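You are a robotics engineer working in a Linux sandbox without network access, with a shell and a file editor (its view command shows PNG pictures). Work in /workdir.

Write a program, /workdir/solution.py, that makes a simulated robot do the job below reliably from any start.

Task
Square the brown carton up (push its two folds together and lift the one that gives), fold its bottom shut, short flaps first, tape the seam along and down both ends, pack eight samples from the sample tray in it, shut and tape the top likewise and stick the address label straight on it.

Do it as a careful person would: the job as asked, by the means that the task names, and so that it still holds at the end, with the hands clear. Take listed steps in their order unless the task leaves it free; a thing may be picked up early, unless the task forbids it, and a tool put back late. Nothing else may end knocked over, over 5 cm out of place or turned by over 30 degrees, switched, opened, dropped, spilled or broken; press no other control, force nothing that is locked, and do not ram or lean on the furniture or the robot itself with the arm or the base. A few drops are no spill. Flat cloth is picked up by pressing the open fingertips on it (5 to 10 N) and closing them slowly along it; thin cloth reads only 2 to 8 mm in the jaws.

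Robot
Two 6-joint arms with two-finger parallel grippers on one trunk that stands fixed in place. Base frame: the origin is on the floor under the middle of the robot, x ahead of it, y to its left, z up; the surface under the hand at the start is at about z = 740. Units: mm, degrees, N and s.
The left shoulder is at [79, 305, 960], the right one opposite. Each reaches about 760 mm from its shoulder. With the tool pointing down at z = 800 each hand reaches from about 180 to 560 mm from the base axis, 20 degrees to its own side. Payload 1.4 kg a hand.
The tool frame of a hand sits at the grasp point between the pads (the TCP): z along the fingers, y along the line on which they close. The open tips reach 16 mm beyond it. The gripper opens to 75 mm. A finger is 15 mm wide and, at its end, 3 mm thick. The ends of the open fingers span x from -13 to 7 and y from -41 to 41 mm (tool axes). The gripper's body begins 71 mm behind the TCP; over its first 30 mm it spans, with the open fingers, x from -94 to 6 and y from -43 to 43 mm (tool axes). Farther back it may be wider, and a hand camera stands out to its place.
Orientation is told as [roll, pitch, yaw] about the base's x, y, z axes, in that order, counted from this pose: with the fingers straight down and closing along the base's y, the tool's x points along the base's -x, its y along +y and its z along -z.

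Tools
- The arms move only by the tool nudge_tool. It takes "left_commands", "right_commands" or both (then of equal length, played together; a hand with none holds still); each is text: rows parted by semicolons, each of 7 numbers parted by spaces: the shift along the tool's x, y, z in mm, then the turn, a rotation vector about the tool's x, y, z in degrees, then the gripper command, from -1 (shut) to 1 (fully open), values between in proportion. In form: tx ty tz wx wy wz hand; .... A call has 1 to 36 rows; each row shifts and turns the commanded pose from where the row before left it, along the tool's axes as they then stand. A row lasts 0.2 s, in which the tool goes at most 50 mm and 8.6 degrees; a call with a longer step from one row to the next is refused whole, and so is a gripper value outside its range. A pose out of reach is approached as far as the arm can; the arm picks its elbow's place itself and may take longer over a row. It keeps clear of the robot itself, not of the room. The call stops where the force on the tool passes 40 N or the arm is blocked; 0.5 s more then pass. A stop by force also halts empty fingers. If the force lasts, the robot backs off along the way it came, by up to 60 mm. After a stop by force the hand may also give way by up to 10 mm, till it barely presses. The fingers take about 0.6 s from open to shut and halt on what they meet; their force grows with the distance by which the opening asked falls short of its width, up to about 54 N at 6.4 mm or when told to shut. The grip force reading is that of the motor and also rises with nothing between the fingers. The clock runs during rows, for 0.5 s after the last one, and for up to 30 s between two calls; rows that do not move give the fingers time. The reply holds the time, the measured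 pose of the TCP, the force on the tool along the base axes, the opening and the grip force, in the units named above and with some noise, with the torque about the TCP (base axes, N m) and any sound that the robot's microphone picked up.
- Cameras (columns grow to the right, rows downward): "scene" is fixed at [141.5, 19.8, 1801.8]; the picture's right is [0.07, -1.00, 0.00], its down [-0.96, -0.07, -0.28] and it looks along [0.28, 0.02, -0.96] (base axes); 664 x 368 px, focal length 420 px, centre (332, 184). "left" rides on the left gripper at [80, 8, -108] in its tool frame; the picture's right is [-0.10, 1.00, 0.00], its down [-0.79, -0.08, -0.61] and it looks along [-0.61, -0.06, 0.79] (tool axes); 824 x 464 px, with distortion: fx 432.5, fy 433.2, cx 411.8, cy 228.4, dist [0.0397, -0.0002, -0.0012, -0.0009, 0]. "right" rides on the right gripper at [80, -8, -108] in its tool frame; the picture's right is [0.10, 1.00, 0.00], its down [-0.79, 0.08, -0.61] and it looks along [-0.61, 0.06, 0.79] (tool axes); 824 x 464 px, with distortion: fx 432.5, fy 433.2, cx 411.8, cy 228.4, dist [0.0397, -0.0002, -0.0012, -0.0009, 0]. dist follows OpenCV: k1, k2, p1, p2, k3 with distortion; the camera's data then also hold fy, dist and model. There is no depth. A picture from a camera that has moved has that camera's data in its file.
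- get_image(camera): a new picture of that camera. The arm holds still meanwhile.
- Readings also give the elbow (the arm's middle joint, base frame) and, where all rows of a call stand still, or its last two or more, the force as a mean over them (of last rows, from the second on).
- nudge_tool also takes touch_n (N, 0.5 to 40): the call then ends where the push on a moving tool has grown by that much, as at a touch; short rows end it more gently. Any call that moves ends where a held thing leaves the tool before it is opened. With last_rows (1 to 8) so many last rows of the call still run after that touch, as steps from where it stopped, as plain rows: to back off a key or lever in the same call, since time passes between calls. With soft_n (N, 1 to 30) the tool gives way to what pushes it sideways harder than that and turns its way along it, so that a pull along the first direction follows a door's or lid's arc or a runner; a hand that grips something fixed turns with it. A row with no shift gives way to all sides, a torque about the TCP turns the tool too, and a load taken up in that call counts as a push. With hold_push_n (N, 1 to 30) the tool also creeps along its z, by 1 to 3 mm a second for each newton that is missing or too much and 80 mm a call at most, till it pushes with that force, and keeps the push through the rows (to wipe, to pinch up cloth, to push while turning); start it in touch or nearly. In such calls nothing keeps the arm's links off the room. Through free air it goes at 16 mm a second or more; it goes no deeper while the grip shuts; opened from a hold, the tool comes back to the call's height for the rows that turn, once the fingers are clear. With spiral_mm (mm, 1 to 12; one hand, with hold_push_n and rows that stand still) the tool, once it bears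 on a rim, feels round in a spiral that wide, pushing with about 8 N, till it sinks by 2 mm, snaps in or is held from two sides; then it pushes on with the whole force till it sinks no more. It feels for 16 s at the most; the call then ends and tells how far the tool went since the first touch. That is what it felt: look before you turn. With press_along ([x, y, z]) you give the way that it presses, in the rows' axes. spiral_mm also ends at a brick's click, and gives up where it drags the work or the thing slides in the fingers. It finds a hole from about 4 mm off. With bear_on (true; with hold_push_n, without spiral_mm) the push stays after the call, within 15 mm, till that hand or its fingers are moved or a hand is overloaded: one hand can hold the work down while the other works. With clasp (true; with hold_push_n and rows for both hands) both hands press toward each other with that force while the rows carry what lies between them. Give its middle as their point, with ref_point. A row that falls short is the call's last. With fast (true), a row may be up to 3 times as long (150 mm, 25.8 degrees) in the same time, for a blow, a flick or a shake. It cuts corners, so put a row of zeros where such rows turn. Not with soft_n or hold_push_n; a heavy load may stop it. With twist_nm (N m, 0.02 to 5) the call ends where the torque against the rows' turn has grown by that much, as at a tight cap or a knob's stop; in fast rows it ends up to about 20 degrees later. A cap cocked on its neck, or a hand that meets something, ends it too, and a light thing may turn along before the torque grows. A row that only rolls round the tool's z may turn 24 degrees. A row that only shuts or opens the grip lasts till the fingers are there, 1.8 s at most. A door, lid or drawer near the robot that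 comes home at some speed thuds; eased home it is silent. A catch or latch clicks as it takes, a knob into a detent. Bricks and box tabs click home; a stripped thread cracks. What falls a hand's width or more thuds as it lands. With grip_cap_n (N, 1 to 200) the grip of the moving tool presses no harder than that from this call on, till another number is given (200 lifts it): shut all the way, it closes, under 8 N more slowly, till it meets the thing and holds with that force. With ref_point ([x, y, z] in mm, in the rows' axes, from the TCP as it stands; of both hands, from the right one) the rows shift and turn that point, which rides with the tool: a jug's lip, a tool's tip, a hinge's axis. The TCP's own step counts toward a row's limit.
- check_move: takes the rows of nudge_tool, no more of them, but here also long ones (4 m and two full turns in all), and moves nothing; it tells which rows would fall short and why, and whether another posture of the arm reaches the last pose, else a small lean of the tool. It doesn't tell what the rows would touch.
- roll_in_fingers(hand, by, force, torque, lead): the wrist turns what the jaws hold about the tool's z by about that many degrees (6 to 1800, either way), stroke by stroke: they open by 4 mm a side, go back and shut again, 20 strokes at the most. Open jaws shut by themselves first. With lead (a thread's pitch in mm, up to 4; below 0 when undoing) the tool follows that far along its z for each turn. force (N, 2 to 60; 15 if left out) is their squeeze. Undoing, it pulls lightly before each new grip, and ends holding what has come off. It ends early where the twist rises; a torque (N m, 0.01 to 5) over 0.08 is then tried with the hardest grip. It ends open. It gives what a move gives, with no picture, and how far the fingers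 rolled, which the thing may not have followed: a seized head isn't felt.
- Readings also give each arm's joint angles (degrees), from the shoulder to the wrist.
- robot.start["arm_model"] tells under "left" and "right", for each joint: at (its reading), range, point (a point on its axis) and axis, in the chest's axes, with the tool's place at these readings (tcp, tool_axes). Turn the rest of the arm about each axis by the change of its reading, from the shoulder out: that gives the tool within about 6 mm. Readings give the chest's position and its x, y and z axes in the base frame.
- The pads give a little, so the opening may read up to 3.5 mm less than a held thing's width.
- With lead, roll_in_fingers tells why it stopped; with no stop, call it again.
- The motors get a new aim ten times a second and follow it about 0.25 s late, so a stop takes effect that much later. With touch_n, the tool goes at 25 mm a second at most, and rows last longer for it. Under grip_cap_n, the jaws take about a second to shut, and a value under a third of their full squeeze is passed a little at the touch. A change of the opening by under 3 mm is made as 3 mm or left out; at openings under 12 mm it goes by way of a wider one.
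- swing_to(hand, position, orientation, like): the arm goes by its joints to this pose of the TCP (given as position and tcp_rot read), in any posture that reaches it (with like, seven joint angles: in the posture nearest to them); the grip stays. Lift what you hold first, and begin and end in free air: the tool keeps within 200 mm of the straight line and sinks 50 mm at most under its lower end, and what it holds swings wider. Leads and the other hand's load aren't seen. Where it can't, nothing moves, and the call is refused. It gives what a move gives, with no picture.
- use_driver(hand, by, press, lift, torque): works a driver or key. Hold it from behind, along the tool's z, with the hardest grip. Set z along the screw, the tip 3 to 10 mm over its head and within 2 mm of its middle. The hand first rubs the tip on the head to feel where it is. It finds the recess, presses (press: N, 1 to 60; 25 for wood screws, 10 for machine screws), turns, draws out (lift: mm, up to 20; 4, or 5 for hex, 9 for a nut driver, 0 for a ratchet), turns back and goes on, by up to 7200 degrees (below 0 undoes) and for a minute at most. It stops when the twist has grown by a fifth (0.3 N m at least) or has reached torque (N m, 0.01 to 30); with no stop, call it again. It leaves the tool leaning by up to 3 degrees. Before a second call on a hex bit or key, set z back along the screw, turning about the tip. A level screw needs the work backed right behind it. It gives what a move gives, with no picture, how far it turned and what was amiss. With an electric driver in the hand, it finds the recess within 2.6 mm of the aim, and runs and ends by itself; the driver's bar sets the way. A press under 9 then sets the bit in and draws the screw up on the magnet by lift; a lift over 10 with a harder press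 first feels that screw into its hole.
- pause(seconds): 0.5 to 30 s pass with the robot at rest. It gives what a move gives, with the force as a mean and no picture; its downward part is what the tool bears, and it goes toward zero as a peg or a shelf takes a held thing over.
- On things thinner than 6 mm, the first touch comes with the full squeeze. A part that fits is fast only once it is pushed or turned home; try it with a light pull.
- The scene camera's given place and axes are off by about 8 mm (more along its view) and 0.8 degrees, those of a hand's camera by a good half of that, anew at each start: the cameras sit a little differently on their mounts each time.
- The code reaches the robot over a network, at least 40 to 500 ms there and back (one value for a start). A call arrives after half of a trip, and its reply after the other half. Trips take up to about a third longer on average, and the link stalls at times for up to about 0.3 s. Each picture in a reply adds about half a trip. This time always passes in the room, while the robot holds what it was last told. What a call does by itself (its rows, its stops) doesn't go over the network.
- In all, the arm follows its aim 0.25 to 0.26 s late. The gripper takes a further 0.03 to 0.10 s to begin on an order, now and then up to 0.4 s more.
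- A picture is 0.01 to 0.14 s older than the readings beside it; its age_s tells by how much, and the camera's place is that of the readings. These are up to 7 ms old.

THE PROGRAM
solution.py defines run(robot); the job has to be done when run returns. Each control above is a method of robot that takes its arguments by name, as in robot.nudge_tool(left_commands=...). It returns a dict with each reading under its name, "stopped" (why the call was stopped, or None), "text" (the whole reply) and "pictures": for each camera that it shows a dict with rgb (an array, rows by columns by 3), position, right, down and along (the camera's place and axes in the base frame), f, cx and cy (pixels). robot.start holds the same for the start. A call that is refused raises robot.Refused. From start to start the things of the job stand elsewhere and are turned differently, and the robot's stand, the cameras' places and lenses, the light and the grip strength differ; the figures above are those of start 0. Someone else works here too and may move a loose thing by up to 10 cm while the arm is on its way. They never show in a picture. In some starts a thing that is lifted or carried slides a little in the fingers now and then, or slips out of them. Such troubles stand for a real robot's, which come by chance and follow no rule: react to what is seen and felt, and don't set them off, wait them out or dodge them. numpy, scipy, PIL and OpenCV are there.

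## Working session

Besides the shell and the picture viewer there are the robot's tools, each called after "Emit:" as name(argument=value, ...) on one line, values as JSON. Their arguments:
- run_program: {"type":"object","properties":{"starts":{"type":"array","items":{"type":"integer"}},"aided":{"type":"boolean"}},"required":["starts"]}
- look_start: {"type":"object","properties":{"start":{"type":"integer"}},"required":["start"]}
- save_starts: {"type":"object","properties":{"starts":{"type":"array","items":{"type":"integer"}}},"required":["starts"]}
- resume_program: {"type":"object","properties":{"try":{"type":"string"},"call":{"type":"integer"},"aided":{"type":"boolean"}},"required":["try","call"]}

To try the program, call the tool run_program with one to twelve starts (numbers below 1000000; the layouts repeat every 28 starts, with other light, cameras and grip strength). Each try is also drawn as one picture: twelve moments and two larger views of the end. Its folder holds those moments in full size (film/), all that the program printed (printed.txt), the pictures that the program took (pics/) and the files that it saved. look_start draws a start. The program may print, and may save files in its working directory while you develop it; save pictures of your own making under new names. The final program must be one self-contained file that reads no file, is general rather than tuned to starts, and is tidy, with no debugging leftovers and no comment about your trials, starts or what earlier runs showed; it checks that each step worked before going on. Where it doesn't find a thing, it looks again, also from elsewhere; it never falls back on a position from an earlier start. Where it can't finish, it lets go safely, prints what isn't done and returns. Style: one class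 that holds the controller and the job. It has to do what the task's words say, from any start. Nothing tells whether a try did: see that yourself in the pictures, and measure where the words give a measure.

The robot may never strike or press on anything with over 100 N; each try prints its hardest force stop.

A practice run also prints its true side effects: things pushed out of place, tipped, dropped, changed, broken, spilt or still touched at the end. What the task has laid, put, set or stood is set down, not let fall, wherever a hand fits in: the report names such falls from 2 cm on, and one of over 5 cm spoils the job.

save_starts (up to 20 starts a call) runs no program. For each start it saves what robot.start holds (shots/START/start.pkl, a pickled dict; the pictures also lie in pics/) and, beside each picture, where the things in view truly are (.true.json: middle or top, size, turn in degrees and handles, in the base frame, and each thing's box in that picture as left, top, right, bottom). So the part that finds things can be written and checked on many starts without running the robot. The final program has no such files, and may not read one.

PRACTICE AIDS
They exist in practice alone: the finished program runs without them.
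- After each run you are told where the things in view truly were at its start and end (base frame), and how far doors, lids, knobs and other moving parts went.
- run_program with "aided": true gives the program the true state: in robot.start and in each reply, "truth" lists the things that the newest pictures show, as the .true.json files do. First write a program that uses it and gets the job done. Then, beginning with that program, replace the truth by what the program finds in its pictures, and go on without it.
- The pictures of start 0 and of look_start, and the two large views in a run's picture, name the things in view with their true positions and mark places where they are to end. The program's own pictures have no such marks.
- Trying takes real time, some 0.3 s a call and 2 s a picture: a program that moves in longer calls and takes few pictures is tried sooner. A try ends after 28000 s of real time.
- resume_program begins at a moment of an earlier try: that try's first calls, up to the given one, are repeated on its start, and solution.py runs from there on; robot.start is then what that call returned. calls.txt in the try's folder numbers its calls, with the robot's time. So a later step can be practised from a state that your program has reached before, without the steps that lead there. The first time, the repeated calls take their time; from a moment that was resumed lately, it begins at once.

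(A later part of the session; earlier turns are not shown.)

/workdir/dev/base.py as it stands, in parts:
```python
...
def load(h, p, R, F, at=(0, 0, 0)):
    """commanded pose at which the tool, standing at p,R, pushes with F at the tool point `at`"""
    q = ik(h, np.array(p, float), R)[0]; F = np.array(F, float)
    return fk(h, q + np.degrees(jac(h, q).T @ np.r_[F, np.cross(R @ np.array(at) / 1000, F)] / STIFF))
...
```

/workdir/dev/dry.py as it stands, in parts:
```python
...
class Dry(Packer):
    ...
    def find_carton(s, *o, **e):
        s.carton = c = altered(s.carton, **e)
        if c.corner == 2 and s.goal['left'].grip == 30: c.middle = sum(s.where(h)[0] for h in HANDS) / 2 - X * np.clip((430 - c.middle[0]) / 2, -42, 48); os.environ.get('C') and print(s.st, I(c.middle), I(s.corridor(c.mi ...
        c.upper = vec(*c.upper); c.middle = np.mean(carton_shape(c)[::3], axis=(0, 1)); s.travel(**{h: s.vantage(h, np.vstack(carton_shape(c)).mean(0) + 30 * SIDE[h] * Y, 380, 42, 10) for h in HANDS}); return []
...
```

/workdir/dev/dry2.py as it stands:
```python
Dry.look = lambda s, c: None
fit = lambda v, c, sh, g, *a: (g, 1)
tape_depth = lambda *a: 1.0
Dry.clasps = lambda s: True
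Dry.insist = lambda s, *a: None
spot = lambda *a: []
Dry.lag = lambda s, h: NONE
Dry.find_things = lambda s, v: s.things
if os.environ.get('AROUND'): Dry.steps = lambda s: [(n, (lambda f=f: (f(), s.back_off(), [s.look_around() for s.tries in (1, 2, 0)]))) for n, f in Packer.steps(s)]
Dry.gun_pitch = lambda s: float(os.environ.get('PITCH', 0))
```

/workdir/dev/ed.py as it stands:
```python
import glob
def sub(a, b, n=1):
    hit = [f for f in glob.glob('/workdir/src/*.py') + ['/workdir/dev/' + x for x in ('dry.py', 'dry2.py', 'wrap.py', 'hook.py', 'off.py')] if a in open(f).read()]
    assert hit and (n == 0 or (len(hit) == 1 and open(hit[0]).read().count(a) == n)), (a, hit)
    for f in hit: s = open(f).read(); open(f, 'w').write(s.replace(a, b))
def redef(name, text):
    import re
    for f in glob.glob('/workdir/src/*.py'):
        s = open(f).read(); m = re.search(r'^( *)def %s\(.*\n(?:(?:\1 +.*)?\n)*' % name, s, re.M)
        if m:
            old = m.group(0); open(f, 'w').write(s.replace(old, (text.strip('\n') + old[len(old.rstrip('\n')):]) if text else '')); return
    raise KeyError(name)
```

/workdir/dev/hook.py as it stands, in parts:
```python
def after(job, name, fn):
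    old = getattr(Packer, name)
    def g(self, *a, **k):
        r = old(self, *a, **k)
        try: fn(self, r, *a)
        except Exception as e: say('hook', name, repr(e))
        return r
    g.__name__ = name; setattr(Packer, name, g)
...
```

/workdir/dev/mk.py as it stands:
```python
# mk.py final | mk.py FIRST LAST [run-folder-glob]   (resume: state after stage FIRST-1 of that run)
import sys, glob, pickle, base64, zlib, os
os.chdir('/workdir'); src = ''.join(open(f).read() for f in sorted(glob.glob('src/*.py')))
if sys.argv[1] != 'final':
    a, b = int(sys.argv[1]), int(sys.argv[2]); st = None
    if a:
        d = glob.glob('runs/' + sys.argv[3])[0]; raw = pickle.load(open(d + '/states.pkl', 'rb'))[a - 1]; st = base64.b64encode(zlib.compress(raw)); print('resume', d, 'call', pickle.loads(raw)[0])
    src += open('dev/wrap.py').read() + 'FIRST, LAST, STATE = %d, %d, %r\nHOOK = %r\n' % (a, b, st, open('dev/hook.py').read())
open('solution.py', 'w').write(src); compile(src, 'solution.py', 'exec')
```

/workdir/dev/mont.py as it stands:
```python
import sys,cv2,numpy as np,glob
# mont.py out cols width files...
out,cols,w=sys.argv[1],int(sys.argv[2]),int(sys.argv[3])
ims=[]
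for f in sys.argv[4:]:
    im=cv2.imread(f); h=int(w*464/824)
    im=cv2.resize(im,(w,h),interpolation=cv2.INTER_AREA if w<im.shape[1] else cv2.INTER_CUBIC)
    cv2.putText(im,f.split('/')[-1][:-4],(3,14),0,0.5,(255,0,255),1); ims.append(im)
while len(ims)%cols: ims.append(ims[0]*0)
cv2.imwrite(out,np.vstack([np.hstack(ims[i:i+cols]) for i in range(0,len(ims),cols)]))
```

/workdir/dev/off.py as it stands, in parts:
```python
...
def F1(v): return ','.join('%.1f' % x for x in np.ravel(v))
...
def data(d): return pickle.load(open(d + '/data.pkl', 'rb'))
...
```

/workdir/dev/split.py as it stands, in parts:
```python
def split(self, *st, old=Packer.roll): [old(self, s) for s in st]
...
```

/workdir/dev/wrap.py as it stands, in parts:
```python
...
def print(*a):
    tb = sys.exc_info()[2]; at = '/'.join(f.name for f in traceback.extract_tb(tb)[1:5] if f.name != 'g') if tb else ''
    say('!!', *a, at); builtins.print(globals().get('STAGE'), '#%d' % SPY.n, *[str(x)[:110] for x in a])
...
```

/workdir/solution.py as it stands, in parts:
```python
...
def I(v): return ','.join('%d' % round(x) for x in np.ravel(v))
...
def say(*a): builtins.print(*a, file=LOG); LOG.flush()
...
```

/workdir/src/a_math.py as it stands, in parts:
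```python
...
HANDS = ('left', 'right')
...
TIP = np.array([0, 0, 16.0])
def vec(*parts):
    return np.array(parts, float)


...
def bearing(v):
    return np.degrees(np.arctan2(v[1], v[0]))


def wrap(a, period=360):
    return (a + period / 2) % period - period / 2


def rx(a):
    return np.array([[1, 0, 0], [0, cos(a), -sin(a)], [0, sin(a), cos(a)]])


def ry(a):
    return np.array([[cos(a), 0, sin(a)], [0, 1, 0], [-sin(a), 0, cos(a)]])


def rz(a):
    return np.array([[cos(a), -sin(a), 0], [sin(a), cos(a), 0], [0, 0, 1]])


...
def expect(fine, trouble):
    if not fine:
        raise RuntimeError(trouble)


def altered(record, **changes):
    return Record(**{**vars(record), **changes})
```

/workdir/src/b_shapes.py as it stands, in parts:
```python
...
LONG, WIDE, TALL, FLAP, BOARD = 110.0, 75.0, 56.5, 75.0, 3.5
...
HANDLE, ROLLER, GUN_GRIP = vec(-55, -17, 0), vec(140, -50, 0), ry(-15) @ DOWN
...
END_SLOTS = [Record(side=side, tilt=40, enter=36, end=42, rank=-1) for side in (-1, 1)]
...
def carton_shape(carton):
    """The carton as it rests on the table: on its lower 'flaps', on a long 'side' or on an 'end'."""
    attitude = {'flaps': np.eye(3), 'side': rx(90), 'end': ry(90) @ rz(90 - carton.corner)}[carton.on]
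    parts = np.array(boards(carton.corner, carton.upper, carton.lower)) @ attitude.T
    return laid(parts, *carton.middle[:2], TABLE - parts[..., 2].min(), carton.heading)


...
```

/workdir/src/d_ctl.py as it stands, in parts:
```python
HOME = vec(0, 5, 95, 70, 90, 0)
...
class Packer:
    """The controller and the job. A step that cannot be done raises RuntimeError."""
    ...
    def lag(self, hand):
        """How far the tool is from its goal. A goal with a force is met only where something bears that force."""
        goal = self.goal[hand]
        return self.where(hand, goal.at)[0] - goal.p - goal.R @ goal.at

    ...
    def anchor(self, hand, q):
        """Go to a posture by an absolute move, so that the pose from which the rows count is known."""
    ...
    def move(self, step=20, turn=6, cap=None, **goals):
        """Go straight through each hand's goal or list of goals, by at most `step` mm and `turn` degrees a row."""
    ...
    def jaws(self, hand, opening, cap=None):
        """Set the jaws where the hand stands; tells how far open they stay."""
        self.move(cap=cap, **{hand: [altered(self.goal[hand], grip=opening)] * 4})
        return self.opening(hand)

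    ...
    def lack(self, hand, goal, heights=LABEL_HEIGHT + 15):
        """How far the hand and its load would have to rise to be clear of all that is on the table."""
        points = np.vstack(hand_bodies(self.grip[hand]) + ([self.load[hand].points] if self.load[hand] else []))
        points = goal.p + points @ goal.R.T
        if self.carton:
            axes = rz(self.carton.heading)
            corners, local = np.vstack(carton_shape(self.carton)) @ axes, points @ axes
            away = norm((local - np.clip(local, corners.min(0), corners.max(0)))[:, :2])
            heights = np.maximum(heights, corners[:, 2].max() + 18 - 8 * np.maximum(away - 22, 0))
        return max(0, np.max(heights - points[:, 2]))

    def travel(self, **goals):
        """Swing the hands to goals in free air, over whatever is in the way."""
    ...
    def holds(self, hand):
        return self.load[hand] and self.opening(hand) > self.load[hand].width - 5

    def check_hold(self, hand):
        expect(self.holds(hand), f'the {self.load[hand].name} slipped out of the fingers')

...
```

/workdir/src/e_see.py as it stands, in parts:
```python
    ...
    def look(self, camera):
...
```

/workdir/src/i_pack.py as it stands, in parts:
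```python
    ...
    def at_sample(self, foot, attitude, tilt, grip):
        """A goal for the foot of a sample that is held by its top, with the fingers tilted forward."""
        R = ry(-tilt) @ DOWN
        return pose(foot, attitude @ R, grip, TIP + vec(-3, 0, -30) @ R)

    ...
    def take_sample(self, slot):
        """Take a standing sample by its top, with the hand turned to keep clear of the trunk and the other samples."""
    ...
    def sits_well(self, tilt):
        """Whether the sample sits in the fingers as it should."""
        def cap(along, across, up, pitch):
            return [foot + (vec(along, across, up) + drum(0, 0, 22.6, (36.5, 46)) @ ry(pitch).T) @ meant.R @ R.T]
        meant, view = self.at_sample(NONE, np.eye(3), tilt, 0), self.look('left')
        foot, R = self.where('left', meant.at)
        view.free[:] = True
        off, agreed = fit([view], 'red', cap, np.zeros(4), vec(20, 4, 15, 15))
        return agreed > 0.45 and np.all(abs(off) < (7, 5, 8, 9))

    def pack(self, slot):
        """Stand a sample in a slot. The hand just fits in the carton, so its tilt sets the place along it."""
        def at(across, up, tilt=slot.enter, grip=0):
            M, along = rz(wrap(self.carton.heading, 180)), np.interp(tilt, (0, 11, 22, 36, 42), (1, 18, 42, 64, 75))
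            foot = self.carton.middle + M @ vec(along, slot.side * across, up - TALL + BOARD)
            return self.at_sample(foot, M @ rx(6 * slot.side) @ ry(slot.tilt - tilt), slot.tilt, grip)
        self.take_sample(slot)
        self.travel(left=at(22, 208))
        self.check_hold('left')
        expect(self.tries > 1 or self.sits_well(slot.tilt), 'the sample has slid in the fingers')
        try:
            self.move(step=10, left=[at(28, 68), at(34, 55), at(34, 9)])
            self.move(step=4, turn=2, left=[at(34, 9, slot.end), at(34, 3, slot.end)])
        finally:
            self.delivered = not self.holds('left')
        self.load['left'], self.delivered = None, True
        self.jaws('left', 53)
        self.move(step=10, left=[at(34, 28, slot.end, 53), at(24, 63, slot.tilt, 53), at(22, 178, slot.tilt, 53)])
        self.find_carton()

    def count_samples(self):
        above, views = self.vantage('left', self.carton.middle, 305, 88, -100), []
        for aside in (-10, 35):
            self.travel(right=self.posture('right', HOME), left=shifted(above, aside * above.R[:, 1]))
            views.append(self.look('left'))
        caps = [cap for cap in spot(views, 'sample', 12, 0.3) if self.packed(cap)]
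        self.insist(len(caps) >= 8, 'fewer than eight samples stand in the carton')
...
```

```bash
cd /workdir
cat > tmp/e.py <<'E'
exec(open('/workdir/dev/ed.py').read())
sub('''        """How far the hand and its load would have to rise to be clear of all that is on the table."""''',
    '''        """How far the hand and its load would have to rise to clear all on the table, also flaps that spring back."""''')
sub('''            axes = rz(self.carton.heading)
            corners, local = np.vstack(carton_shape(self.carton)) @ axes, points @ axes
''','''            axes, sprung = rz(self.carton.heading), np.minimum(self.carton.upper, self.seen.upper)
            corners, local = np.vstack(carton_shape(altered(self.carton, upper=sprung))) @ axes, points @ axes
''')
sub('np.all(abs(off) < (7, 5, 8, 9))','np.all(abs(off) < (9, 5, 10, 10))')
redef('pack','''
    def pack(self, slot):
        """Stand a sample in a slot. The hand just fits in the carton, so its tilt sets the place along it."""
        def at(across, up, tilt=slot.enter, grip=0, ahead=0):
            along = ahead + np.interp(tilt, (0, 11, 22, 36, 42), (1, 22, 43, 64, 75))
            foot = self.carton.middle + M @ vec(along, slot.side * across, up - TALL + BOARD)
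            return self.at_sample(foot, M @ rx(6 * slot.side) @ ry(slot.tilt - tilt), slot.tilt, grip)
        self.take_sample(slot)
        M = rz(wrap(self.carton.heading, 180))
        self.travel(left=at(22, 208))
        self.check_hold('left')
        expect(self.tries > 1 or self.sits_well(slot.tilt), 'the sample has slid in the fingers')
        try:
            self.move(step=10, left=[at(28, 68), at(34, 55)])
            for ahead in (0, 6, 12):
                self.move(step=10, left=at(34, 9, ahead=ahead))
                self.move(step=4, turn=2, left=[at(34, 9, slot.end, ahead=ahead / 3), at(34, 3, slot.end)])
                if (self.lag('left') @ M)[0] > -12:
                    break
        finally:
            self.delivered = not self.holds('left')
        self.load['left'], self.delivered = None, True
        self.jaws('left', 53)
        self.move(step=10, left=[at(34, 28, slot.end, 53), at(24, 63, slot.tilt, 53), at(22, 178, slot.tilt, 53)])
        self.find_carton()
''')
E
python3 tmp/e.py; cat dev/dry.py | head -70; sed -n 505,530p runs/092_start244170/calls.txt | cut -c1-90; cat runs/092_start244170/printed.txt
```

```text
# dry.py FIRST LAST starts... : kinematic dry run with believed states; reports reach shortfalls and hand collisions
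exec(open('/workdir/dev/off.py').read()); import traceback; exec(open('dev/arms.py').read())
class Fake:
    Refused = KeyError
    def __init__(s, st):
        s.start = pickle.load(open('shots/%d/start.pkl' % st, 'rb')); s.P = {h: chain(h, HOME)[:2] for h in HANDS}; s.g = dict.fromkeys(HANDS, 75); s.t = 0
    def rep(s):
        r = dict(stopped=None, text='heard: rip snap', time=s.t)
        for h, (p, R) in s.P.items():
            M = R @ DOWN; r.update({h + '_position': p, h + '_tcp_rot': [bearing((M[2, 2], M[2, 1])), -np.degrees(np.arcsin(M[2, 0])), bearing(M[:, 0])], h + '_force': [0, 0, 0], h + '_grip_width': max(s.g[h], WIDTH.get(next((f.name for f in traceback.extract_stack()[::-1] if f.name in WIDTH), 0), 0))})
        return r
    def nudge_tool(s, **kw):
        for h in s.P:
            rows = [np.array(r.split(), float) for r in kw.get(h + '_commands', '').split(';') if r]
            for v in rows:
                assert norm(v[:3]) <= 50 and norm(v[3:6]) <= 8.6, v
                p, R = s.P[h]; s.P[h] = (p + R @ v[:3], R @ rotation(v[3:6])); s.g[h] = (v[6] + 1) * 37.5; n = len(rows)
        s.t += n * .2 + .8; return s.rep()
    def pause(s, seconds): s.t += seconds; return s.rep()
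    def swing_to(s, hand, position, orientation, like): s.P[hand] = chain(hand, np.delete(like, 2))[:2]; return s.rep()
WIDTH = {'pinching': 3, 'lead': 3, 'take_gun': 20, 'roll': 20, 'pack': 43}
def dense(b): b = np.array(b); return np.vstack([b] + [b[i] + t * (b[j] - b[i]) for i, j in combinations(range(len(b)), 2) for t in (.33, .67)])
def site(): return '%d ' % STAGE + '/'.join('%s:%d' % (f.name, f.lineno) for f in [f for f in traceback.extract_stack() if f.filename == '<string>' and f.name not in ('move', 'both', 'jaws', '<lambda>', 'play')][-2:])
class Dry(Packer):
    def survey(s):
        [s.anchor(h, HOME) for h in HANDS]; l = LAY[s.st]; c = l['brown carton']; s.carton = flat_carton(*(vec(*c['centre']) + rz(c['yaw']) @ vec(75, 0, 0))[:2], c['yaw']); s.label = vec(*l['address label']['centre'][:2], 0); s.gun = s.label + [-9, 146, 0]
        J = np.array([x['centre'] if isinstance(x, dict) else x for x in l['samples']], float)[:, :2]; s.things = dict(sample=[np.r_[j, 0] for j in J], gun=[s.gun], label=[s.label]); s.seen = s.carton; s.gun_place = s.gun; (cx, cy), (w, h), a = cv2.minAreaRect(np.float32(J))
        rim = lambda r: np.linspace(cv2.boxPoints(r), np.roll(cv2.boxPoints(r), 1, 0), 40).reshape(-1, 2)
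        s.trays = {'left': rim(((cx, cy), (330, 190) if w > h else (190, 330), a)), 'right': rim(((s.label[0] - 5, s.label[1] + 73), (340, 290), 0))}
    def find_carton(s, *o, **e):
        s.carton = c = altered(s.carton, **e)
        if c.corner == 2 and s.goal['left'].grip == 30: c.middle = sum(s.where(h)[0] for h in HANDS) / 2 - X * np.clip((430 - c.middle[0]) / 2, -42, 48); os.environ.get('C') and print(s.st, I(c.middle), I(s.corridor(c.middle[0])), I(s.gun)); c.heading = -90
        c.upper = vec(*c.upper); c.middle = np.mean(carton_shape(c)[::3], axis=(0, 1)); s.travel(**{h: s.vantage(h, np.vstack(carton_shape(c)).mean(0) + 30 * SIDE[h] * Y, 380, 42, 10) for h in HANDS}); return []
    def command(s, h, g):
        q = s.joints(h, g); p, R = place(h, q, s.errors[h]); rec = lambda k, v: s.bad.__setitem__((site(), h[0], k), max(v, s.bad.get((site(), h[0], k), -99))) if s.on else 0
        e, a = norm(p - g.p + (R - g.R) @ g.at), norm(turn_of(R @ g.R.T))
        if e > 3: rec('short', e)
        if a > 4: rec('turn J%d%s' % (np.minimum(q - LOW, HIGH - q).argmin() + 1, '+-'[int((q - LOW).min() < (HIGH - q).min())]), a)
        P = p + np.vstack([dense(b) for b in hand_bodies(s.grip[h])]) @ R.T
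        def over(name, xy, top):
            d = np.minimum(-xy, top - P[:, 2]).max()
            if d > -4 and not any(k in site() for k in SKIP.get(name, ())):
                rec(name, d)
                if s.on and os.environ.get('V') == name: print(site(), h, round(d), 'tip', I(p + R @ TIP), 'pt', I((P[np.minimum(-xy, top - P[:, 2]).argmax()] - p) @ R), 'carton', I(s.carton.middle), I(q))
        for j in s.things['sample']: over('jar', norm(P[:, :2] - j[:2]) - 23, 791)
        over('roll', norm(P[:, :2] - s.gun[:2] - [36, 9]) - 55, 803); over('feeder', abs(P[:, :2] - s.label[:2] - [26, 0]).max(1) - 60, 820); over('table', -99, 726)
        over('body', np.maximum(P[:, 0] - 162 - 15, abs(P[:, 1]) - 457), 862 + 10)
        _, _, J, A = chain(h, q); c = p + R @ vec(88, 8 * SIDE[h], -119) - J[1]; lat = c @ A[1]; u = unit(J[2] - J[1])
        d = min(np.hypot(max(abs(lat) - 45, 0), max(norm(c - lat * A[1]) - 33, 0)), norm(c - max(0, c @ u) * u) - 36, norm((c + J[1] - J[0])[:2]) - 30 + max(0, c[2]) * 9) - 17
        if d < 20: rec('column', -d)
        over('wall', s.label[1] + 1080 - 45 - P[:, 1], 2000); over('leaflet', s.label[0] + 270 + 0.3 * (P[:, 2] - 740) - P[:, 0], 1010)
        if 'travel' in site() and s.carton.corner > 2:
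            A = rz(s.carton.heading); C = np.vstack(carton_shape(s.carton)) @ A; over('carton', np.maximum(C.min(0) - P @ A, P @ A - C.max(0))[:, :2].max(1), C[:, 2].max())
        s.pts[h] = balls(h, q, s.grip[h], s.load[h]); B = s.pts[h][1]
        for nm, d in (('rwall', (s.label[1] - 225 - B[:, 1] + B[:, 3]).max()), ('lwall', (B[:, 1] + B[:, 3] - s.label[1] - 1055).max())):
            if d > 0: rec(nm, d)
        if len(s.pts) == 2 and s.on:
            d, name = apart(s.pts['left'], s.pts['right'])
            if d < 28: rec(name, -d)
        return Packer.command(s, h, g)
SKIP = {'jar': ('take',), 'feeder': ('label',), 'roll': ('gun', 'take', 'put_back')}
exec(open('dev/dry2.py').read())
ALL = {}
for st in map(int, sys.argv[3:]):
    job = Dry(Fake(st)); job.st, job.bad, job.pts = st, {}, {}
    for k, (name, step) in enumerate(job.steps()[:int(sys.argv[2]) + 1]): job.on = k >= int(sys.argv[1]); globals()['STAGE'] = k; step()
    for k, v in job.bad.items(): ALL.setdefault(k, []).append('%d:%.0f' % (st, v))
print('t', job.robot.t)
for k, v in ALL.items(): print(*k, ' '.join(v))
505 1056.3 s get_image
506 1060.0 s nudge_tool
507 1060.1 s get_image
508 1060.2 s get_image
509 1062.7 s nudge_tool
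510 1062.7 s get_image
511 1062.8 s get_image
512 1065.2 s nudge_tool
513 1065.3 s get_image
514 1065.4 s get_image
515 1067.8 s nudge_tool
516 1067.8 s get_image
517 1067.9 s get_image
518 1070.0 s nudge_tool
519 1072.8 s nudge_tool
520 1073.6 s swing_to
521 1076.6 s nudge_tool
522 1077.4 s swing_to
Mishap: stopped in row 13 (left hand): the held thing left the tool; the commanded pose is now the measured one
Mishap: the fingers missed the sample
Mishap: stopped in row 6 (left hand): the held thing left the tool; the commanded pose is now the measured one
Mishap: I find no sample
Mishap: I find no sample
Mishap: I find no sample
Mishap: I find no sample
Stopped, as a step failed time and again. Not done: packing the samples, folding its top, taping its top, sticking the label on
```

```bash
cd /workdir; sed -i 's/c.upper = vec(\*c.upper); c.middle = np.mean(carton_shape(c)\[::3\], axis=(0, 1)); s.travel(\*\*{h: s.vantage(h, np.vstack(carton_shape(c)).mean(0) + 30 \* SIDE\[h\] \* Y, 380, 42, 10) for h in HANDS}); return \[\]/c.upper = vec(*c.upper); c.middle = np.mean(carton_shape(c)[::3], axis=(0, 1)); s.travel(**{h: s.vantage(h, np.vstack(carton_shape(c)).mean(0) + 30 * SIDE[h] * Y, 380, 42, 10) for h in HANDS}); s.seen = c; return []/' dev/dry.py; cat dev/dry2.py; (timeout 500 python3 dev/dry.py 6 6 0 5 16 22 2>&1 | cut -c1-150 | tail -25)
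```

```text
Dry.look = lambda s, c: None
fit = lambda v, c, sh, g, *a: (g, 1)
tape_depth = lambda *a: 1.0
Dry.clasps = lambda s: True
Dry.insist = lambda s, *a: None
spot = lambda *a: []
Dry.lag = lambda s, h: NONE
Dry.find_things = lambda s, v: s.things
if os.environ.get('AROUND'): Dry.steps = lambda s: [(n, (lambda f=f: (f(), s.back_off(), [s.look_around() for s.tries in (1, 2, 0)]))) for n, f in Packer.steps(s)]
Dry.gun_pitch = lambda s: float(os.environ.get('PITCH', 0))
t 401.8000000000002
6 put_back:690/travel:658 r turn J4+ 0:7 5:10 16:6 22:5
```

```bash
cd /workdir; cp dev/hook.py dev/hook_plain.py; cat >> dev/hook.py <<'E'
def lg(j, r, *a):
    if sys._getframe(2).f_code.co_name == 'pack': say('#%d lag' % SPY.n, I(r @ rz(wrap(j.carton.heading, 180))), 'F', I(j.reply['left_force']))
after(job, 'lag', lg)
E
python3 dev/mk.py 17 17 096_start244170; sed -i 's/(1, 22, 43, 64, 75)/(1, 15, 41, 64, 75)/' solution.py; grep -c '(1, 15, 41' solution.py
```

```text
resume runs/096_start244170 call 321
1
```

Emit:
resume_program(try="096_start244170", call=321, aided=true)

```text
start 244170: the program ran to its end; ended at 824 s after 16 calls; force stops 0; side effects: none; picture: runs/097_start244170/film.png
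truly, at the start (base frame, mm): brown carton middle [399.0, 94.0, 742.0], turned -106.0 degrees; sample middle [477.0, 411.0, 768.0], turned 82.0 degrees; brown carton inside top [351.0, 108.0, 818.0], turned -106.0 degrees; sample middle [377.0, 353.0, 768.0], turned 64.0 degrees; sample middle [303.0, 376.0, 768.0], turned 78.0 degrees; sample middle [551.0, 388.0, 768.0], turned 68.0 degrees; sample middle [452.0, 330.0, 768.0], turned 75.0 degrees; sample middle [526.0, 307.0, 768.0], turned 61.0 degrees; sample middle [328.0, 457.0, 768.0], turned 85.0 degrees; sample middle [402.0, 434.0, 768.0], turned 71.0 degrees; address label middle [435.0, -464.0, 820.0], turned -90.0 degrees; brown carton back bottom flap middle [268.0, -25.0, 751.0], turned to 0.0 degrees (shut 90.0, open 0.0); brown carton front bottom flap middle [309.0, 120.0, 742.0], turned to 0.0 degrees (shut 90.0, open 0.0); brown carton left bottom flap middle [322.0, 152.0, 748.0], turned to 0.0 degrees (shut 90.0, open 0.0); brown carton back wall middle [359.0, -50.0, 751.0], turned to 178.0 degrees (shut 90.0, open 0.0); brown carton left wall middle [409.0, 128.0, 748.0], turned to 2.0 degrees (shut 90.0, open 0.0)
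truly, at the end (base frame, mm): brown carton middle [332.0, -63.0, 797.0], turned 134.0 degrees; sample middle [418.0, -87.0, 770.0], turned 20.0 degrees; sample middle [464.0, -45.0, 770.0], turned 24.0 degrees; sample middle [415.0, -40.0, 770.0], turned 3.0 degrees; sample middle [328.0, 457.0, 768.0], turned 85.0 degrees; sample middle [303.0, 376.0, 768.0], turned 78.0 degrees; address label middle [435.0, -464.0, 820.0], turned -90.0 degrees; brown carton right top flap middle [311.0, 71.0, 887.0], turned to -1.1 degrees (shut 90.0, open 0.0); brown carton front top flap middle [333.0, -63.0, 891.0], turned to 1.4 degrees (shut 90.0, open 0.0); brown carton right wall middle [311.0, 70.0, 797.0], turned to 90.5 degrees (shut 90.0, open 0.0); brown carton back top flap middle [444.0, 41.0, 891.0], turned to 1.1 degrees (shut 90.0, open 0.0); brown carton left top flap middle [465.0, -91.0, 887.0], turned to 1.2 degrees (shut 90.0, open 0.0); brown carton back wall middle [444.0, 41.0, 797.0], turned to 89.5 degrees (shut 90.0, open 0.0); brown carton left wall middle [465.0, -92.0, 797.0], turned to 90.5 degrees (shut 90.0, open 0.0); brown carton front bottom flap middle [360.0, -37.0, 742.0], turned to 90.1 degrees (shut 90.0, open 0.0); brown carton left bottom flap middle [439.0, -64.0, 746.0], turned to 89.8 degrees (shut 90.0, open 0.0)
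truly, parts that move: brown carton back bottom flap turns from 90 (shut) to 0 (open) degrees: 0 at the start, 0 to 90.3 on the way, 90.1 at the end; brown carton front bottom flap turns from 90 (shut) to 0 (open) degrees: 0 at the start, -10 to 90.3 on the way, 90.1 at the end; brown carton left bottom flap turns from 90 (shut) to 0 (open) degrees: 0 at the start, 0 to 141 on the way, 89.8 at the end; brown carton back wall turns from 90 (shut) to 0 (open) degrees: 178 at the start, 45 to 178 on the way, 89.5 at the end; brown carton left wall turns from 90 (shut) to 0 (open) degrees: 2 at the start, 2 to 106.4 on the way, 90.5 at the end; brown carton left top flap turns from 90 (shut) to 0 (open) degrees: 0 at the start, 0 to 2.6 on the way, 1.2 at the end; brown carton back top flap turns from 90 (shut) to 0 (open) degrees: 0 at the start, 0 to 9.6 on the way, 1.1 at the end; brown carton front top flap turns from 90 (shut) to 0 (open) degrees: 0 at the start, -0.5 to 9.2 on the way, 1.4 at the end
17 #337 done
```

```bash
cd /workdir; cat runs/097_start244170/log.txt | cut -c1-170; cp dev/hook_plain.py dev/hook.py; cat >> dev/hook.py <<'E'
job.things['sample'] = []; job.load = dict.fromkeys(HANDS); job.reply = job.robot.start
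for h in HANDS: job.anchor(h, HOME)
E
python3 dev/mk.py 19 20 096_start244170
```

```text
== 17 pack #321 t792
#323 take fit 397,431,0 -0.0,-0.2,0.4 1.00
#328 sits_well fit 0,0,0,0 1.4,-0.2,-0.9,1.4 1.00
#331 lag -4,2,1 F 0,-1,5
#337 carton 382,-15,798 hd 132.7 cor 90.0 5,0,4,2 ok 0.88/3 | T ('332,-63,797', 134.0) rt:-1 ft:1 bt:1 lt:1 lw:90 fb:90 lb:90
   jars 77,-32,770 79,31,770 41,-1,770
== done #337 t824
!! done 
resume runs/096_start244170 call 351
```

Emit:
resume_program(try="092_start244170", call=522, aided=true)

```text
start 244170: the program ran to its end; ended at 1201 s after 90 calls; force stops 0; side effects: none; picture: runs/098_start244170/film.png
truly, at the start (base frame, mm): brown carton middle [399.0, 94.0, 742.0], turned -106.0 degrees; sample middle [477.0, 411.0, 768.0], turned 82.0 degrees; brown carton inside top [351.0, 108.0, 818.0], turned -106.0 degrees; sample middle [377.0, 353.0, 768.0], turned 64.0 degrees; sample middle [303.0, 376.0, 768.0], turned 78.0 degrees; sample middle [551.0, 388.0, 768.0], turned 68.0 degrees; sample middle [452.0, 330.0, 768.0], turned 75.0 degrees; sample middle [526.0, 307.0, 768.0], turned 61.0 degrees; sample middle [328.0, 457.0, 768.0], turned 85.0 degrees; sample middle [402.0, 434.0, 768.0], turned 71.0 degrees; address label middle [435.0, -464.0, 820.0], turned -90.0 degrees; brown carton back bottom flap middle [268.0, -25.0, 751.0], turned to 0.0 degrees (shut 90.0, open 0.0); brown carton front bottom flap middle [309.0, 120.0, 742.0], turned to 0.0 degrees (shut 90.0, open 0.0); brown carton left bottom flap middle [322.0, 152.0, 748.0], turned to 0.0 degrees (shut 90.0, open 0.0); brown carton back wall middle [359.0, -50.0, 751.0], turned to 178.0 degrees (shut 90.0, open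 0.0); brown carton left wall middle [409.0, 128.0, 748.0], turned to 2.0 degrees (shut 90.0, open 0.0)
truly, at the end (base frame, mm): brown carton middle [331.0, -67.0, 797.0], turned 133.0 degrees; sample middle [358.0, 64.0, 770.0], turned -169.0 degrees; brown carton inside top [387.0, -15.0, 748.0], turned 133.0 degrees; sample middle [312.0, 23.0, 770.0], turned -166.0 degrees; sample middle [360.0, 20.0, 770.0], turned -169.0 degrees; sample middle [421.0, -95.0, 770.0], turned 16.0 degrees; sample middle [412.0, 8.0, 767.0], turned 32.0 degrees; sample middle [464.0, -49.0, 770.0], turned 3.0 degrees; sample middle [417.0, -50.0, 770.0], turned 16.0 degrees; sample middle [363.0, -38.0, 767.0], turned 12.0 degrees; address label middle [435.0, -464.0, 820.0], turned -90.0 degrees; brown carton back top flap middle [444.0, 36.0, 891.0], turned to 1.3 degrees (shut 90.0, open 0.0); brown carton right top flap middle [311.0, 66.0, 887.0], turned to -0.7 degrees (shut 90.0, open 0.0); brown carton front top flap middle [332.0, -67.0, 891.0], turned to 1.0 degrees (shut 90.0, open 0.0); brown carton left top flap middle [465.0, -97.0, 887.0], turned to -0.1 degrees (shut 90.0, open 0.0); brown carton back wall middle [445.0, 36.0, 797.0], turned to 89.4 degrees (shut 90.0, open 0.0)
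truly, parts that move: brown carton back bottom flap turns from 90 (shut) to 0 (open) degrees: 0 at the start, 0 to 90.3 on the way, 90.1 at the end; brown carton front bottom flap turns from 90 (shut) to 0 (open) degrees: 0 at the start, -9.8 to 90.3 on the way, 90.1 at the end; brown carton left bottom flap turns from 90 (shut) to 0 (open) degrees: 0 at the start, 0 to 142.4 on the way, 89.8 at the end; brown carton back wall turns from 90 (shut) to 0 (open) degrees: 178 at the start, 45 to 178 on the way, 89.4 at the end; brown carton left wall turns from 90 (shut) to 0 (open) degrees: 2 at the start, 2 to 105.6 on the way, 90.6 at the end; brown carton left top flap turns from 90 (shut) to 0 (open) degrees: 0 at the start, -0.1 to 3.1 on the way, -0.1 at the end; brown carton back top flap turns from 90 (shut) to 0 (open) degrees: 0 at the start, -0.2 to 10.1 on the way, 1.3 at the end; brown carton front top flap turns from 90 (shut) to 0 (open) degrees: 0 at the start, -0.5 to 9.6 on the way, 1 at the end
19 #353 Mishap: I find no sample
20 #441 done
```

```bash
cd /workdir; grep -E 'around|take fit|jars|count' runs/098_start244170/log.txt | cut -c1-200; cp dev/hook_plain.py dev/hook.py; python3 - <<'E'
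import pickle
c=[c for c in pickle.load(open('runs/096_start244170/data.pkl','rb')) if c['n']==330][0]
G={h:{k:(v.tolist() if hasattr(v,'tolist') else v) for k,v in g.items()} for h,g in c['goal'].items()}
open('dev/hook.py','a').write('''
job.sent={h:np.array(v) for h,v in %r.items()}; job.goal={h:Record(**{k:(np.array(v) if isinstance(v,list) else v) for k,v in g.items()}) for h,g in %r.items()}
job.reply=job.robot.start; job.grip['left']=0; job.load['left']=Record(name='sample',home=None,width=43,weight=.6,middle=TIP,points=np.zeros((1,3)))
job.look('right'); job.look('scene'); job.look('left')
def rest(self=job, slot=END_SLOTS[2]):
    M = rz(wrap(self.carton.heading, 180))
    def at(across, up, tilt=slot.enter, grip=0, ahead=0):
        along = ahead + np.interp(tilt, (0, 11, 22, 36, 42), (1, 22, 43, 64, 75))
        foot = self.carton.middle + M @ vec(along, slot.side * across, up - TALL + BOARD)
        return self.at_sample(foot, M @ rx(6 * slot.side) @ ry(slot.tilt - tilt), slot.tilt, grip)
    say('lag', I(self.lag('left') @ M))
    for ahead in (6, 12):
        self.move(step=10, left=at(34, 9, ahead=ahead)); say('lag', I(self.lag('left') @ M), I(self.reply['left_force']))
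        self.move(step=4, turn=2, left=[at(34, 9, slot.end, ahead=ahead / 3), at(34, 3, slot.end)]); say('lag', I(self.lag('left') @ M), I(self.reply['left_force']))
        if (self.lag('left') @ M)[0] > -12: break
    self.load['left'] = None; self.jaws('left', 53)
    self.move(step=10, left=[at(34, 28, slot.end, 53), at(24, 63, slot.tilt, 53), at(22, 178, slot.tilt, 53)])
    self.find_carton()
rest()
'''%({h:v.tolist() for h,v in c['sent'].items()},G))
E
python3 dev/mk.py 17 16 096_start244170
```

```text
   jars 80,-29,770 78,33,770 45,1,770 1,-34,767
#379 around {'gun': ['419,-321,0'], 'label': ['428,-469,0']} ('553,5,763', '120', '0') | T {('363,-38,767', 12.0, 0), ('539,40,763', 58.0, 0)}
   jars 80,-29,770 78,33,770 45,1,770 1,-34,767
#417 around {'gun': ['419,-321,0'], 'label': ['428,-470,0'], 'sample': ['472,323,0']} ('425,-143,763', '100', '0') | T {('478,325,768', 83.0, 0), ('363,-38,767', 12.0, 0)}
#419 take fit 472,323,0 1.1,-1.8,0.4 1.00
   jars 82,-30,770 78,33,770 46,-2,770 1,-34,767
== 20 count_samples #437 t1193
   count ['1.00', '1.00', '0.92', '0.90', '0.88', '0.79', '0.81', '0.72']
resume runs/096_start244170 call 321
```

Emit:
resume_program(try="096_start244170", call=330, aided=true)

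```text
start 244170: the program ran to its end; ended at 827 s after 11 calls; force stops 0; side effects: none; picture: runs/099_start244170/film.png
truly, at the start (base frame, mm): brown carton middle [399.0, 94.0, 742.0], turned -106.0 degrees; sample middle [477.0, 411.0, 768.0], turned 82.0 degrees; brown carton inside top [351.0, 108.0, 818.0], turned -106.0 degrees; sample middle [377.0, 353.0, 768.0], turned 64.0 degrees; sample middle [303.0, 376.0, 768.0], turned 78.0 degrees; sample middle [551.0, 388.0, 768.0], turned 68.0 degrees; sample middle [452.0, 330.0, 768.0], turned 75.0 degrees; sample middle [526.0, 307.0, 768.0], turned 61.0 degrees; sample middle [328.0, 457.0, 768.0], turned 85.0 degrees; sample middle [402.0, 434.0, 768.0], turned 71.0 degrees; address label middle [435.0, -464.0, 820.0], turned -90.0 degrees; brown carton back bottom flap middle [268.0, -25.0, 751.0], turned to 0.0 degrees (shut 90.0, open 0.0); brown carton front bottom flap middle [309.0, 120.0, 742.0], turned to 0.0 degrees (shut 90.0, open 0.0); brown carton left bottom flap middle [322.0, 152.0, 748.0], turned to 0.0 degrees (shut 90.0, open 0.0); brown carton back wall middle [359.0, -50.0, 751.0], turned to 178.0 degrees (shut 90.0, open 0.0); brown carton left wall middle [409.0, 128.0, 748.0], turned to 2.0 degrees (shut 90.0, open 0.0)
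truly, at the end (base frame, mm): brown carton middle [334.0, -66.0, 797.0], turned 134.0 degrees; sample middle [420.0, -89.0, 770.0], turned 20.0 degrees; sample middle [466.0, -47.0, 770.0], turned 24.0 degrees; sample middle [417.0, -43.0, 770.0], turned 3.0 degrees; sample middle [328.0, 457.0, 768.0], turned 85.0 degrees; sample middle [303.0, 376.0, 768.0], turned 78.0 degrees; address label middle [435.0, -464.0, 820.0], turned -90.0 degrees; brown carton right top flap middle [312.0, 68.0, 887.0], turned to -1.2 degrees (shut 90.0, open 0.0); brown carton front top flap middle [334.0, -65.0, 891.0], turned to 1.4 degrees (shut 90.0, open 0.0); brown carton right wall middle [313.0, 68.0, 797.0], turned to 90.5 degrees (shut 90.0, open 0.0); brown carton back top flap middle [445.0, 39.0, 891.0], turned to 1.1 degrees (shut 90.0, open 0.0); brown carton left top flap middle [468.0, -95.0, 887.0], turned to -1.5 degrees (shut 90.0, open 0.0); brown carton back wall middle [446.0, 40.0, 797.0], turned to 89.5 degrees (shut 90.0, open 0.0); brown carton left wall middle [467.0, -94.0, 797.0], turned to 90.5 degrees (shut 90.0, open 0.0); brown carton front bottom flap middle [361.0, -39.0, 742.0], turned to 90.1 degrees (shut 90.0, open 0.0); brown carton left bottom flap middle [441.0, -66.0, 746.0], turned to 89.8 degrees (shut 90.0, open 0.0)
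truly, parts that move: brown carton back bottom flap turns from 90 (shut) to 0 (open) degrees: 0 at the start, 0 to 90.1 on the way, 90.1 at the end; brown carton front bottom flap turns from 90 (shut) to 0 (open) degrees: 0 at the start, 0 to 90.1 on the way, 90.1 at the end; brown carton left bottom flap turns from 90 (shut) to 0 (open) degrees: 0 at the start, 0 to 89.8 on the way, 89.8 at the end; brown carton back wall turns from 90 (shut) to 0 (open) degrees: 178 at the start, 89.5 to 178 on the way, 89.5 at the end; brown carton left wall turns from 90 (shut) to 0 (open) degrees: 2 at the start, 2 to 90.5 on the way, 90.5 at the end; brown carton right top flap turns from 90 (shut) to 0 (open) degrees: 0 at the start, -1.2 to 0 on the way, -1.2 at the end; brown carton front top flap turns from 90 (shut) to 0 (open) degrees: 1.4 at the start, 1.4 to 1.4 on the way, 1.4 at the end; brown carton right wall turns from 90 (shut) to 0 (open) degrees: 90.5 at the start, 90.5 to 90.5 on the way, 90.5 at the end
None #332 done
```

```bash
cd /workdir; cat runs/099_start244170/log.txt | cut -c1-170; ls runs/099_start244170/pics/*.png | head; cp dev/hook_plain.py dev/hook.py; P=($(ls runs/099_start244170/pics/*.png | grep -v '/000_')); python3 dev/mont.py tmp/a.png 2 700 ${P[0]} ${P[2]}
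```

```text
lag -5,2,1
lag -5,0,0 -4,4,-1
lag -2,1,1 2,-1,4
#332 carton 384,-17,798 hd 132.7 cor 90.0 5,0,5,-1 ok 0.89/3 | T ('334,-66,797', 134.0) rt:-1 ft:1 bt:1 lt:-2 lw:90 fb:90 lb:90
   jars 76,-31,770 78,31,770 41,-1,770
== done #332 t827
!! done 
runs/099_start244170/pics/374_right.png
runs/099_start244170/pics/375_scene.png
runs/099_start244170/pics/376_left.png
runs/099_start244170/pics/382_left.png
runs/099_start244170/pics/383_right.png
runs/099_start244170/pics/384_scene.png
```

View /workdir/tmp/a.png

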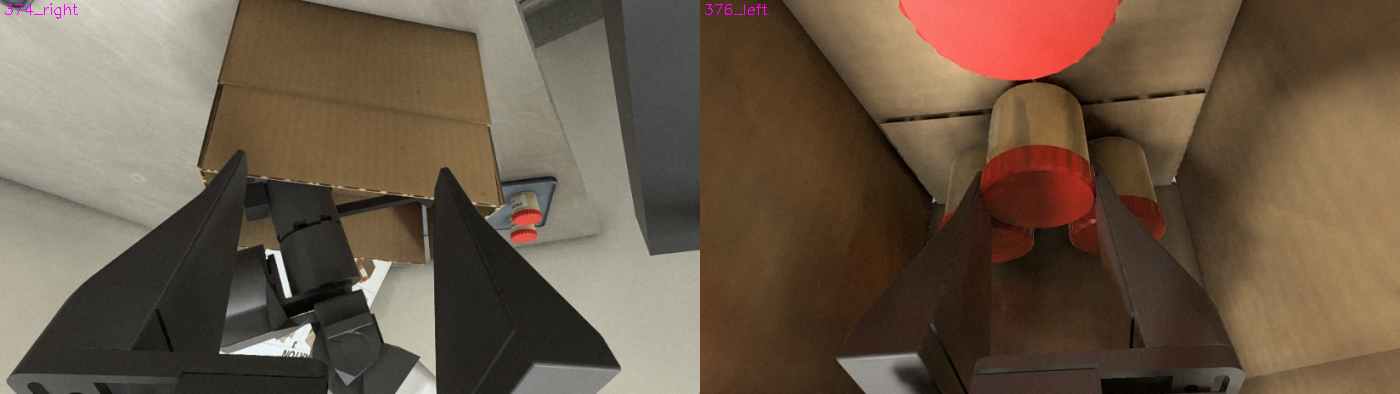

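```bash
cd /workdir; cp dev/hook_plain.py dev/hook.py; cat >> dev/hook.py <<'E'
def roller2(self, *a, old=Packer.roller):
    g = old(self, *a)
    if not self.tries: g.p = g.p + 15 * rz(self.carton.heading) @ Y
    return g
Packer.roller = roller2
E
python3 dev/mk.py 25 27 096_start563880; cp dev/hook_plain.py dev/hook.py
```

```text
resume runs/096_start563880 call 420
```

Emit:
resume_program(try="096_start563880", call=420, aided=true)

```text
start 563880: the program ran to its end; ended at 1423 s after 119 calls; force stops 0; side effects: none; picture: runs/100_start563880/film.png
truly, at the start (base frame, mm): brown carton middle [512.0, 198.0, 742.0], turned -78.0 degrees; sample middle [667.0, 436.0, 768.0], turned -71.0 degrees; brown carton inside top [463.0, 188.0, 818.0], turned -78.0 degrees; sample middle [435.0, 407.0, 768.0], turned -88.0 degrees; sample middle [512.0, 417.0, 768.0], turned -74.0 degrees; sample middle [657.0, 519.0, 768.0], turned -78.0 degrees; sample middle [425.0, 490.0, 768.0], turned -95.0 degrees; sample middle [580.0, 509.0, 768.0], turned -92.0 degrees; sample middle [590.0, 426.0, 768.0], turned -85.0 degrees; sample middle [502.0, 500.0, 768.0], turned -81.0 degrees; address label middle [535.0, -364.0, 820.0], turned -90.0 degrees; brown carton back bottom flap middle [451.0, 32.0, 751.0], turned to 0.0 degrees (shut 90.0, open 0.0); brown carton right bottom flap middle [462.0, -1.0, 744.0], turned to -0.0 degrees (shut 90.0, open 0.0); brown carton front bottom flap middle [420.0, 179.0, 742.0], turned to 0.0 degrees (shut 90.0, open 0.0); brown carton left bottom flap middle [417.0, 214.0, 748.0], turned to 0.0 degrees (shut 90.0, open 0.0); brown carton back wall middle [543.0, 52.0, 751.0], turned to 178.0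 degrees (shut 90.0, open 0.0)
truly, at the end (base frame, mm): brown carton middle [394.0, 57.0, 797.0], turned 20.0 degrees; address label middle [429.0, -43.0, 855.0], turned -70.0 degrees; brown carton left top flap middle [351.0, -41.0, 849.0], turned to 90.0 degrees (shut 90.0, open 0.0); brown carton front top flap middle [407.0, 21.0, 853.0], turned to 90.3 degrees (shut 90.0, open 0.0); brown carton left wall middle [315.0, -54.0, 797.0], turned to 90.5 degrees (shut 90.0, open 0.0); brown carton back top flap middle [433.0, -52.0, 853.0], turned to 90.3 degrees (shut 90.0, open 0.0); brown carton back wall middle [446.0, -87.0, 797.0], turned to 89.5 degrees (shut 90.0, open 0.0); brown carton right top flap middle [489.0, 11.0, 849.0], turned to 90.0 degrees (shut 90.0, open 0.0); brown carton front bottom flap middle [407.0, 21.0, 742.0], turned to 90.0 degrees (shut 90.0, open 0.0); brown carton right wall middle [525.0, 24.0, 797.0], turned to 90.5 degrees (shut 90.0, open 0.0); red tape gun middle [523.0, -220.0, 774.0], turned 0.0 degrees; tape gun tray middle [530.0, -291.0, 746.0], turned -90.0 degrees; label feeder middle [561.0, -364.0, 782.0], turned -90.0 degrees
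truly, parts that move: brown carton back bottom flap turns from 90 (shut) to 0 (open) degrees: 0 at the start, 0 to 90.3 on the way, 90 at the end; brown carton right bottom flap turns from 90 (shut) to 0 (open) degrees: -0 at the start, -0 to 139.8 on the way, 89.7 at the end; brown carton front bottom flap turns from 90 (shut) to 0 (open) degrees: 0 at the start, -13.6 to 90.3 on the way, 90 at the end; brown carton left bottom flap turns from 90 (shut) to 0 (open) degrees: 0 at the start, 0 to 141.1 on the way, 89.7 at the end; brown carton back wall turns from 90 (shut) to 0 (open) degrees: 178 at the start, 45 to 178 on the way, 89.5 at the end; brown carton left wall turns from 90 (shut) to 0 (open) degrees: 2 at the start, 2 to 108.7 on the way, 90.5 at the end; brown carton left top flap turns from 90 (shut) to 0 (open) degrees: 0 at the start, 0 to 134.2 on the way, 90 at the end; brown carton front top flap turns from 90 (shut) to 0 (open) degrees: 0 at the start, -8.6 to 90.3 on the way, 90.3 at the end
25 #443 Mishap: the tape does not take on the far end
27 #539 done
```

```bash
cd /workdir; cut -c1-150 runs/100_start563880/log.txt | grep -v jars
```

```text
== 25 tape #420 t1134
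#430 carton 412,-12,798 hd 21.1 cor 90.0 41,83,44,83 ok 0.89/3 | T ('395,58,798', 20.0) ft:41 lt:87 bt:40 lw:91 rt:87 fb:90 bb:90 rb:90
#433 take fit 518,-214,1 -0.4,0.3,0.2 0.95
#438 gun_pitch fit 0,0,0,0 -0.8,-3.4,-0.7,1.8 0.82
#443 roll 125,-8,68,-6,-1 rips 0 lag -1,4,2 F 1,2,-5  T om 67 roller 126,33,-6 c 395,58,20 90
!! Mishap: the tape does not take on the far end tape/roll_tape/expect
#462 carton 411,-11,798 hd 20.6 cor 90.0 54,86,54,83 ok 0.87/3 | T ('394,58,797', 21.0) ft:53 lt:88 bt:53 lw:90 rt:88 fb:90 bb:90
#475 around {'gun': ['523,-214,1'], 'label': ['528,-362,0']} ('496,127,763', '140', '0') | T {('432,-43,766', 77.0, 0)}
#478 take fit 523,-214,1 -1.3,1.8,0.5 0.94
#483 gun_pitch fit 0,0,0,0 -0.4,-1.8,-0.3,0.6 0.83
#488 roll 125,-8,68,-6,-1 rips 3 lag -3,4,2 F 9,-2,-3  T om 67 roller 124,1,-6 c 394,57,21 89
#489 roll 72,12,60,-1,10 rips 4 lag -1,2,-2 F 4,-2,5  T om 59 roller 74,4,11 c 394,57,21 90
#492 roll -95,12,48,-1,10 rips 10 lag -4,0,-3 F 3,0,6  T om 48 roller -97,3,10 c 394,57,21 90
#495 roll -110,12,44,-1 rips 0 lag -5,1,-2 F 2,-1,-4  T om 45 roller -115,4,13 c 394,57,21 90
#496 roll -124,-36,38,6,1 rips 1 lag -3,0,-2 F -4,0,-4  T om 39 roller -127,5,-36 c 394,57,21 90
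#497 roll -125,-52,38,7,1 rips 2 lag -2,-1,-1 F -6,2,-6  T om 39 roller -127,2,-52 c 394,57,21 90
#498 roll -125,-52,44,6,1 rips 2 lag -1,-1,1 F -7,0,-2  T om 45 roller -128,5,-50 c 394,57,21 90
#499 roll -125,-52,48,6,1 rips 2 lag -1,0,1 F -8,1,-4 snap T om 49 roller -127,3,-50 c 394,57,21 90
#516 carton 411,-11,798 hd 20.8 cor 90.0 89,90,94,90 ok 0.83/3 | T ('394,57,797', 21.0) lt:90 ft:90 lw:90 bt:90 rt:90 fb:90
   tape 190 185 187 184 185 186 201 221 | 215 204 203 | 154 136 130
== 26 lay_label #518 t1362
   label 1,-30,66 yaw 0.0 0 [854.0, 872.0]
== 27 press_label #529 t1404
   label -1,-29,59 yaw 0.0 0 [854.0, 857.0]
   label -1,-29,58 yaw 0.0 0 [854.0, 855.0]
#539 press_label fit 423,-43,21 -2.7,0.5,-0.5 0.95
== done #539 t1422
!! done 
```

```bash
cd /workdir; cat > tmp/t1.py <<'E'
exec(open('/workdir/dev/off.py').read())
def T(d,n): return ([t for t in d['r'].get('truth',[]) if t['name'].endswith(n)]+[None])[0]
rows=[]
for run in sorted(glob.glob('runs/09[146]*')+glob.glob('runs/100*')):
    D={c['n']:c for c in data(run)}; L=open(run+'/log.txt').read().splitlines()
    for l in L:
        if 'gun_pitch' not in l: continue
        n=int(l.split()[0][1:]); o=[]
        for i in (n-4,n-3,n-2,n-1,n+4,n+5):
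            d=D.get(i); g=d and T(d,'red tape gun')
            if not g or 'where' not in d: o.append(np.nan); continue
            p,R=d['where']['right']; p=p-R@d['goal']['right']['at']; G=R@GUN_GRIP.T
            c,h=(vec(*g['centre'])-p)@G,(vec(*g['handles'][0])-p)@G
            o.append(-bearing(((c-h)[0],(c-h)[2])))
        est=[float(x) for x in l.split()[4].split(',')]
        rows.append([*o,est[3],est[1]]); 
        if o[-2]-o[0]>1.2 or est[3]>2 or est[3]<-1.5: print(run[5:].ljust(16),n,'true pitch',F1(o),'est',est,'F',D[n-3]['r']['right_grip_force'])
R=np.array(rows); print(len(R),np.nanmean(R,0),np.nanstd(R,0))
E
python3 tmp/t1.py
```

```text
091_start78      495 true pitch 0.3,0.3,0.6,0.5,0.9,0.4 est [0.5, -2.5, -0.3, 2.1] F 50.0
091_start83      159 true pitch -0.3,-0.5,0.2,1.4,2.2,1.7 est [0.3, -0.8, -0.9, 2.3] F 55.7
096_start37      439 true pitch 0.1,-0.0,-0.0,6.9,7.0,7.1 est [0.2, -3.7, 0.2, 8.1] F 52.1
096_start49      159 true pitch 0.2,0.1,-0.1,0.8,0.3,0.3 est [-0.2, -2.3, -1.5, -3.4] F 54.6
096_start563880  159 true pitch -0.1,-0.0,0.1,-0.0,0.0,-0.2 est [-0.8, -2.6, -0.8, -1.6] F 54.0
096_start563880  438 true pitch -0.2,-0.3,-0.2,2.5,3.3,2.9 est [-0.7, -3.7, -0.5, 2.2] F 53.8
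100_start563880  438 true pitch -0.1,-0.1,0.2,2.4,3.0,3.0 est [-0.8, -3.4, -0.7, 1.8] F 53.9
40 [ 0.  -0.   0.   0.6  0.8  0.7  0.8 -2.4] [0.2 0.2 0.3 1.2 1.2 1.2 1.6 1.2]
```

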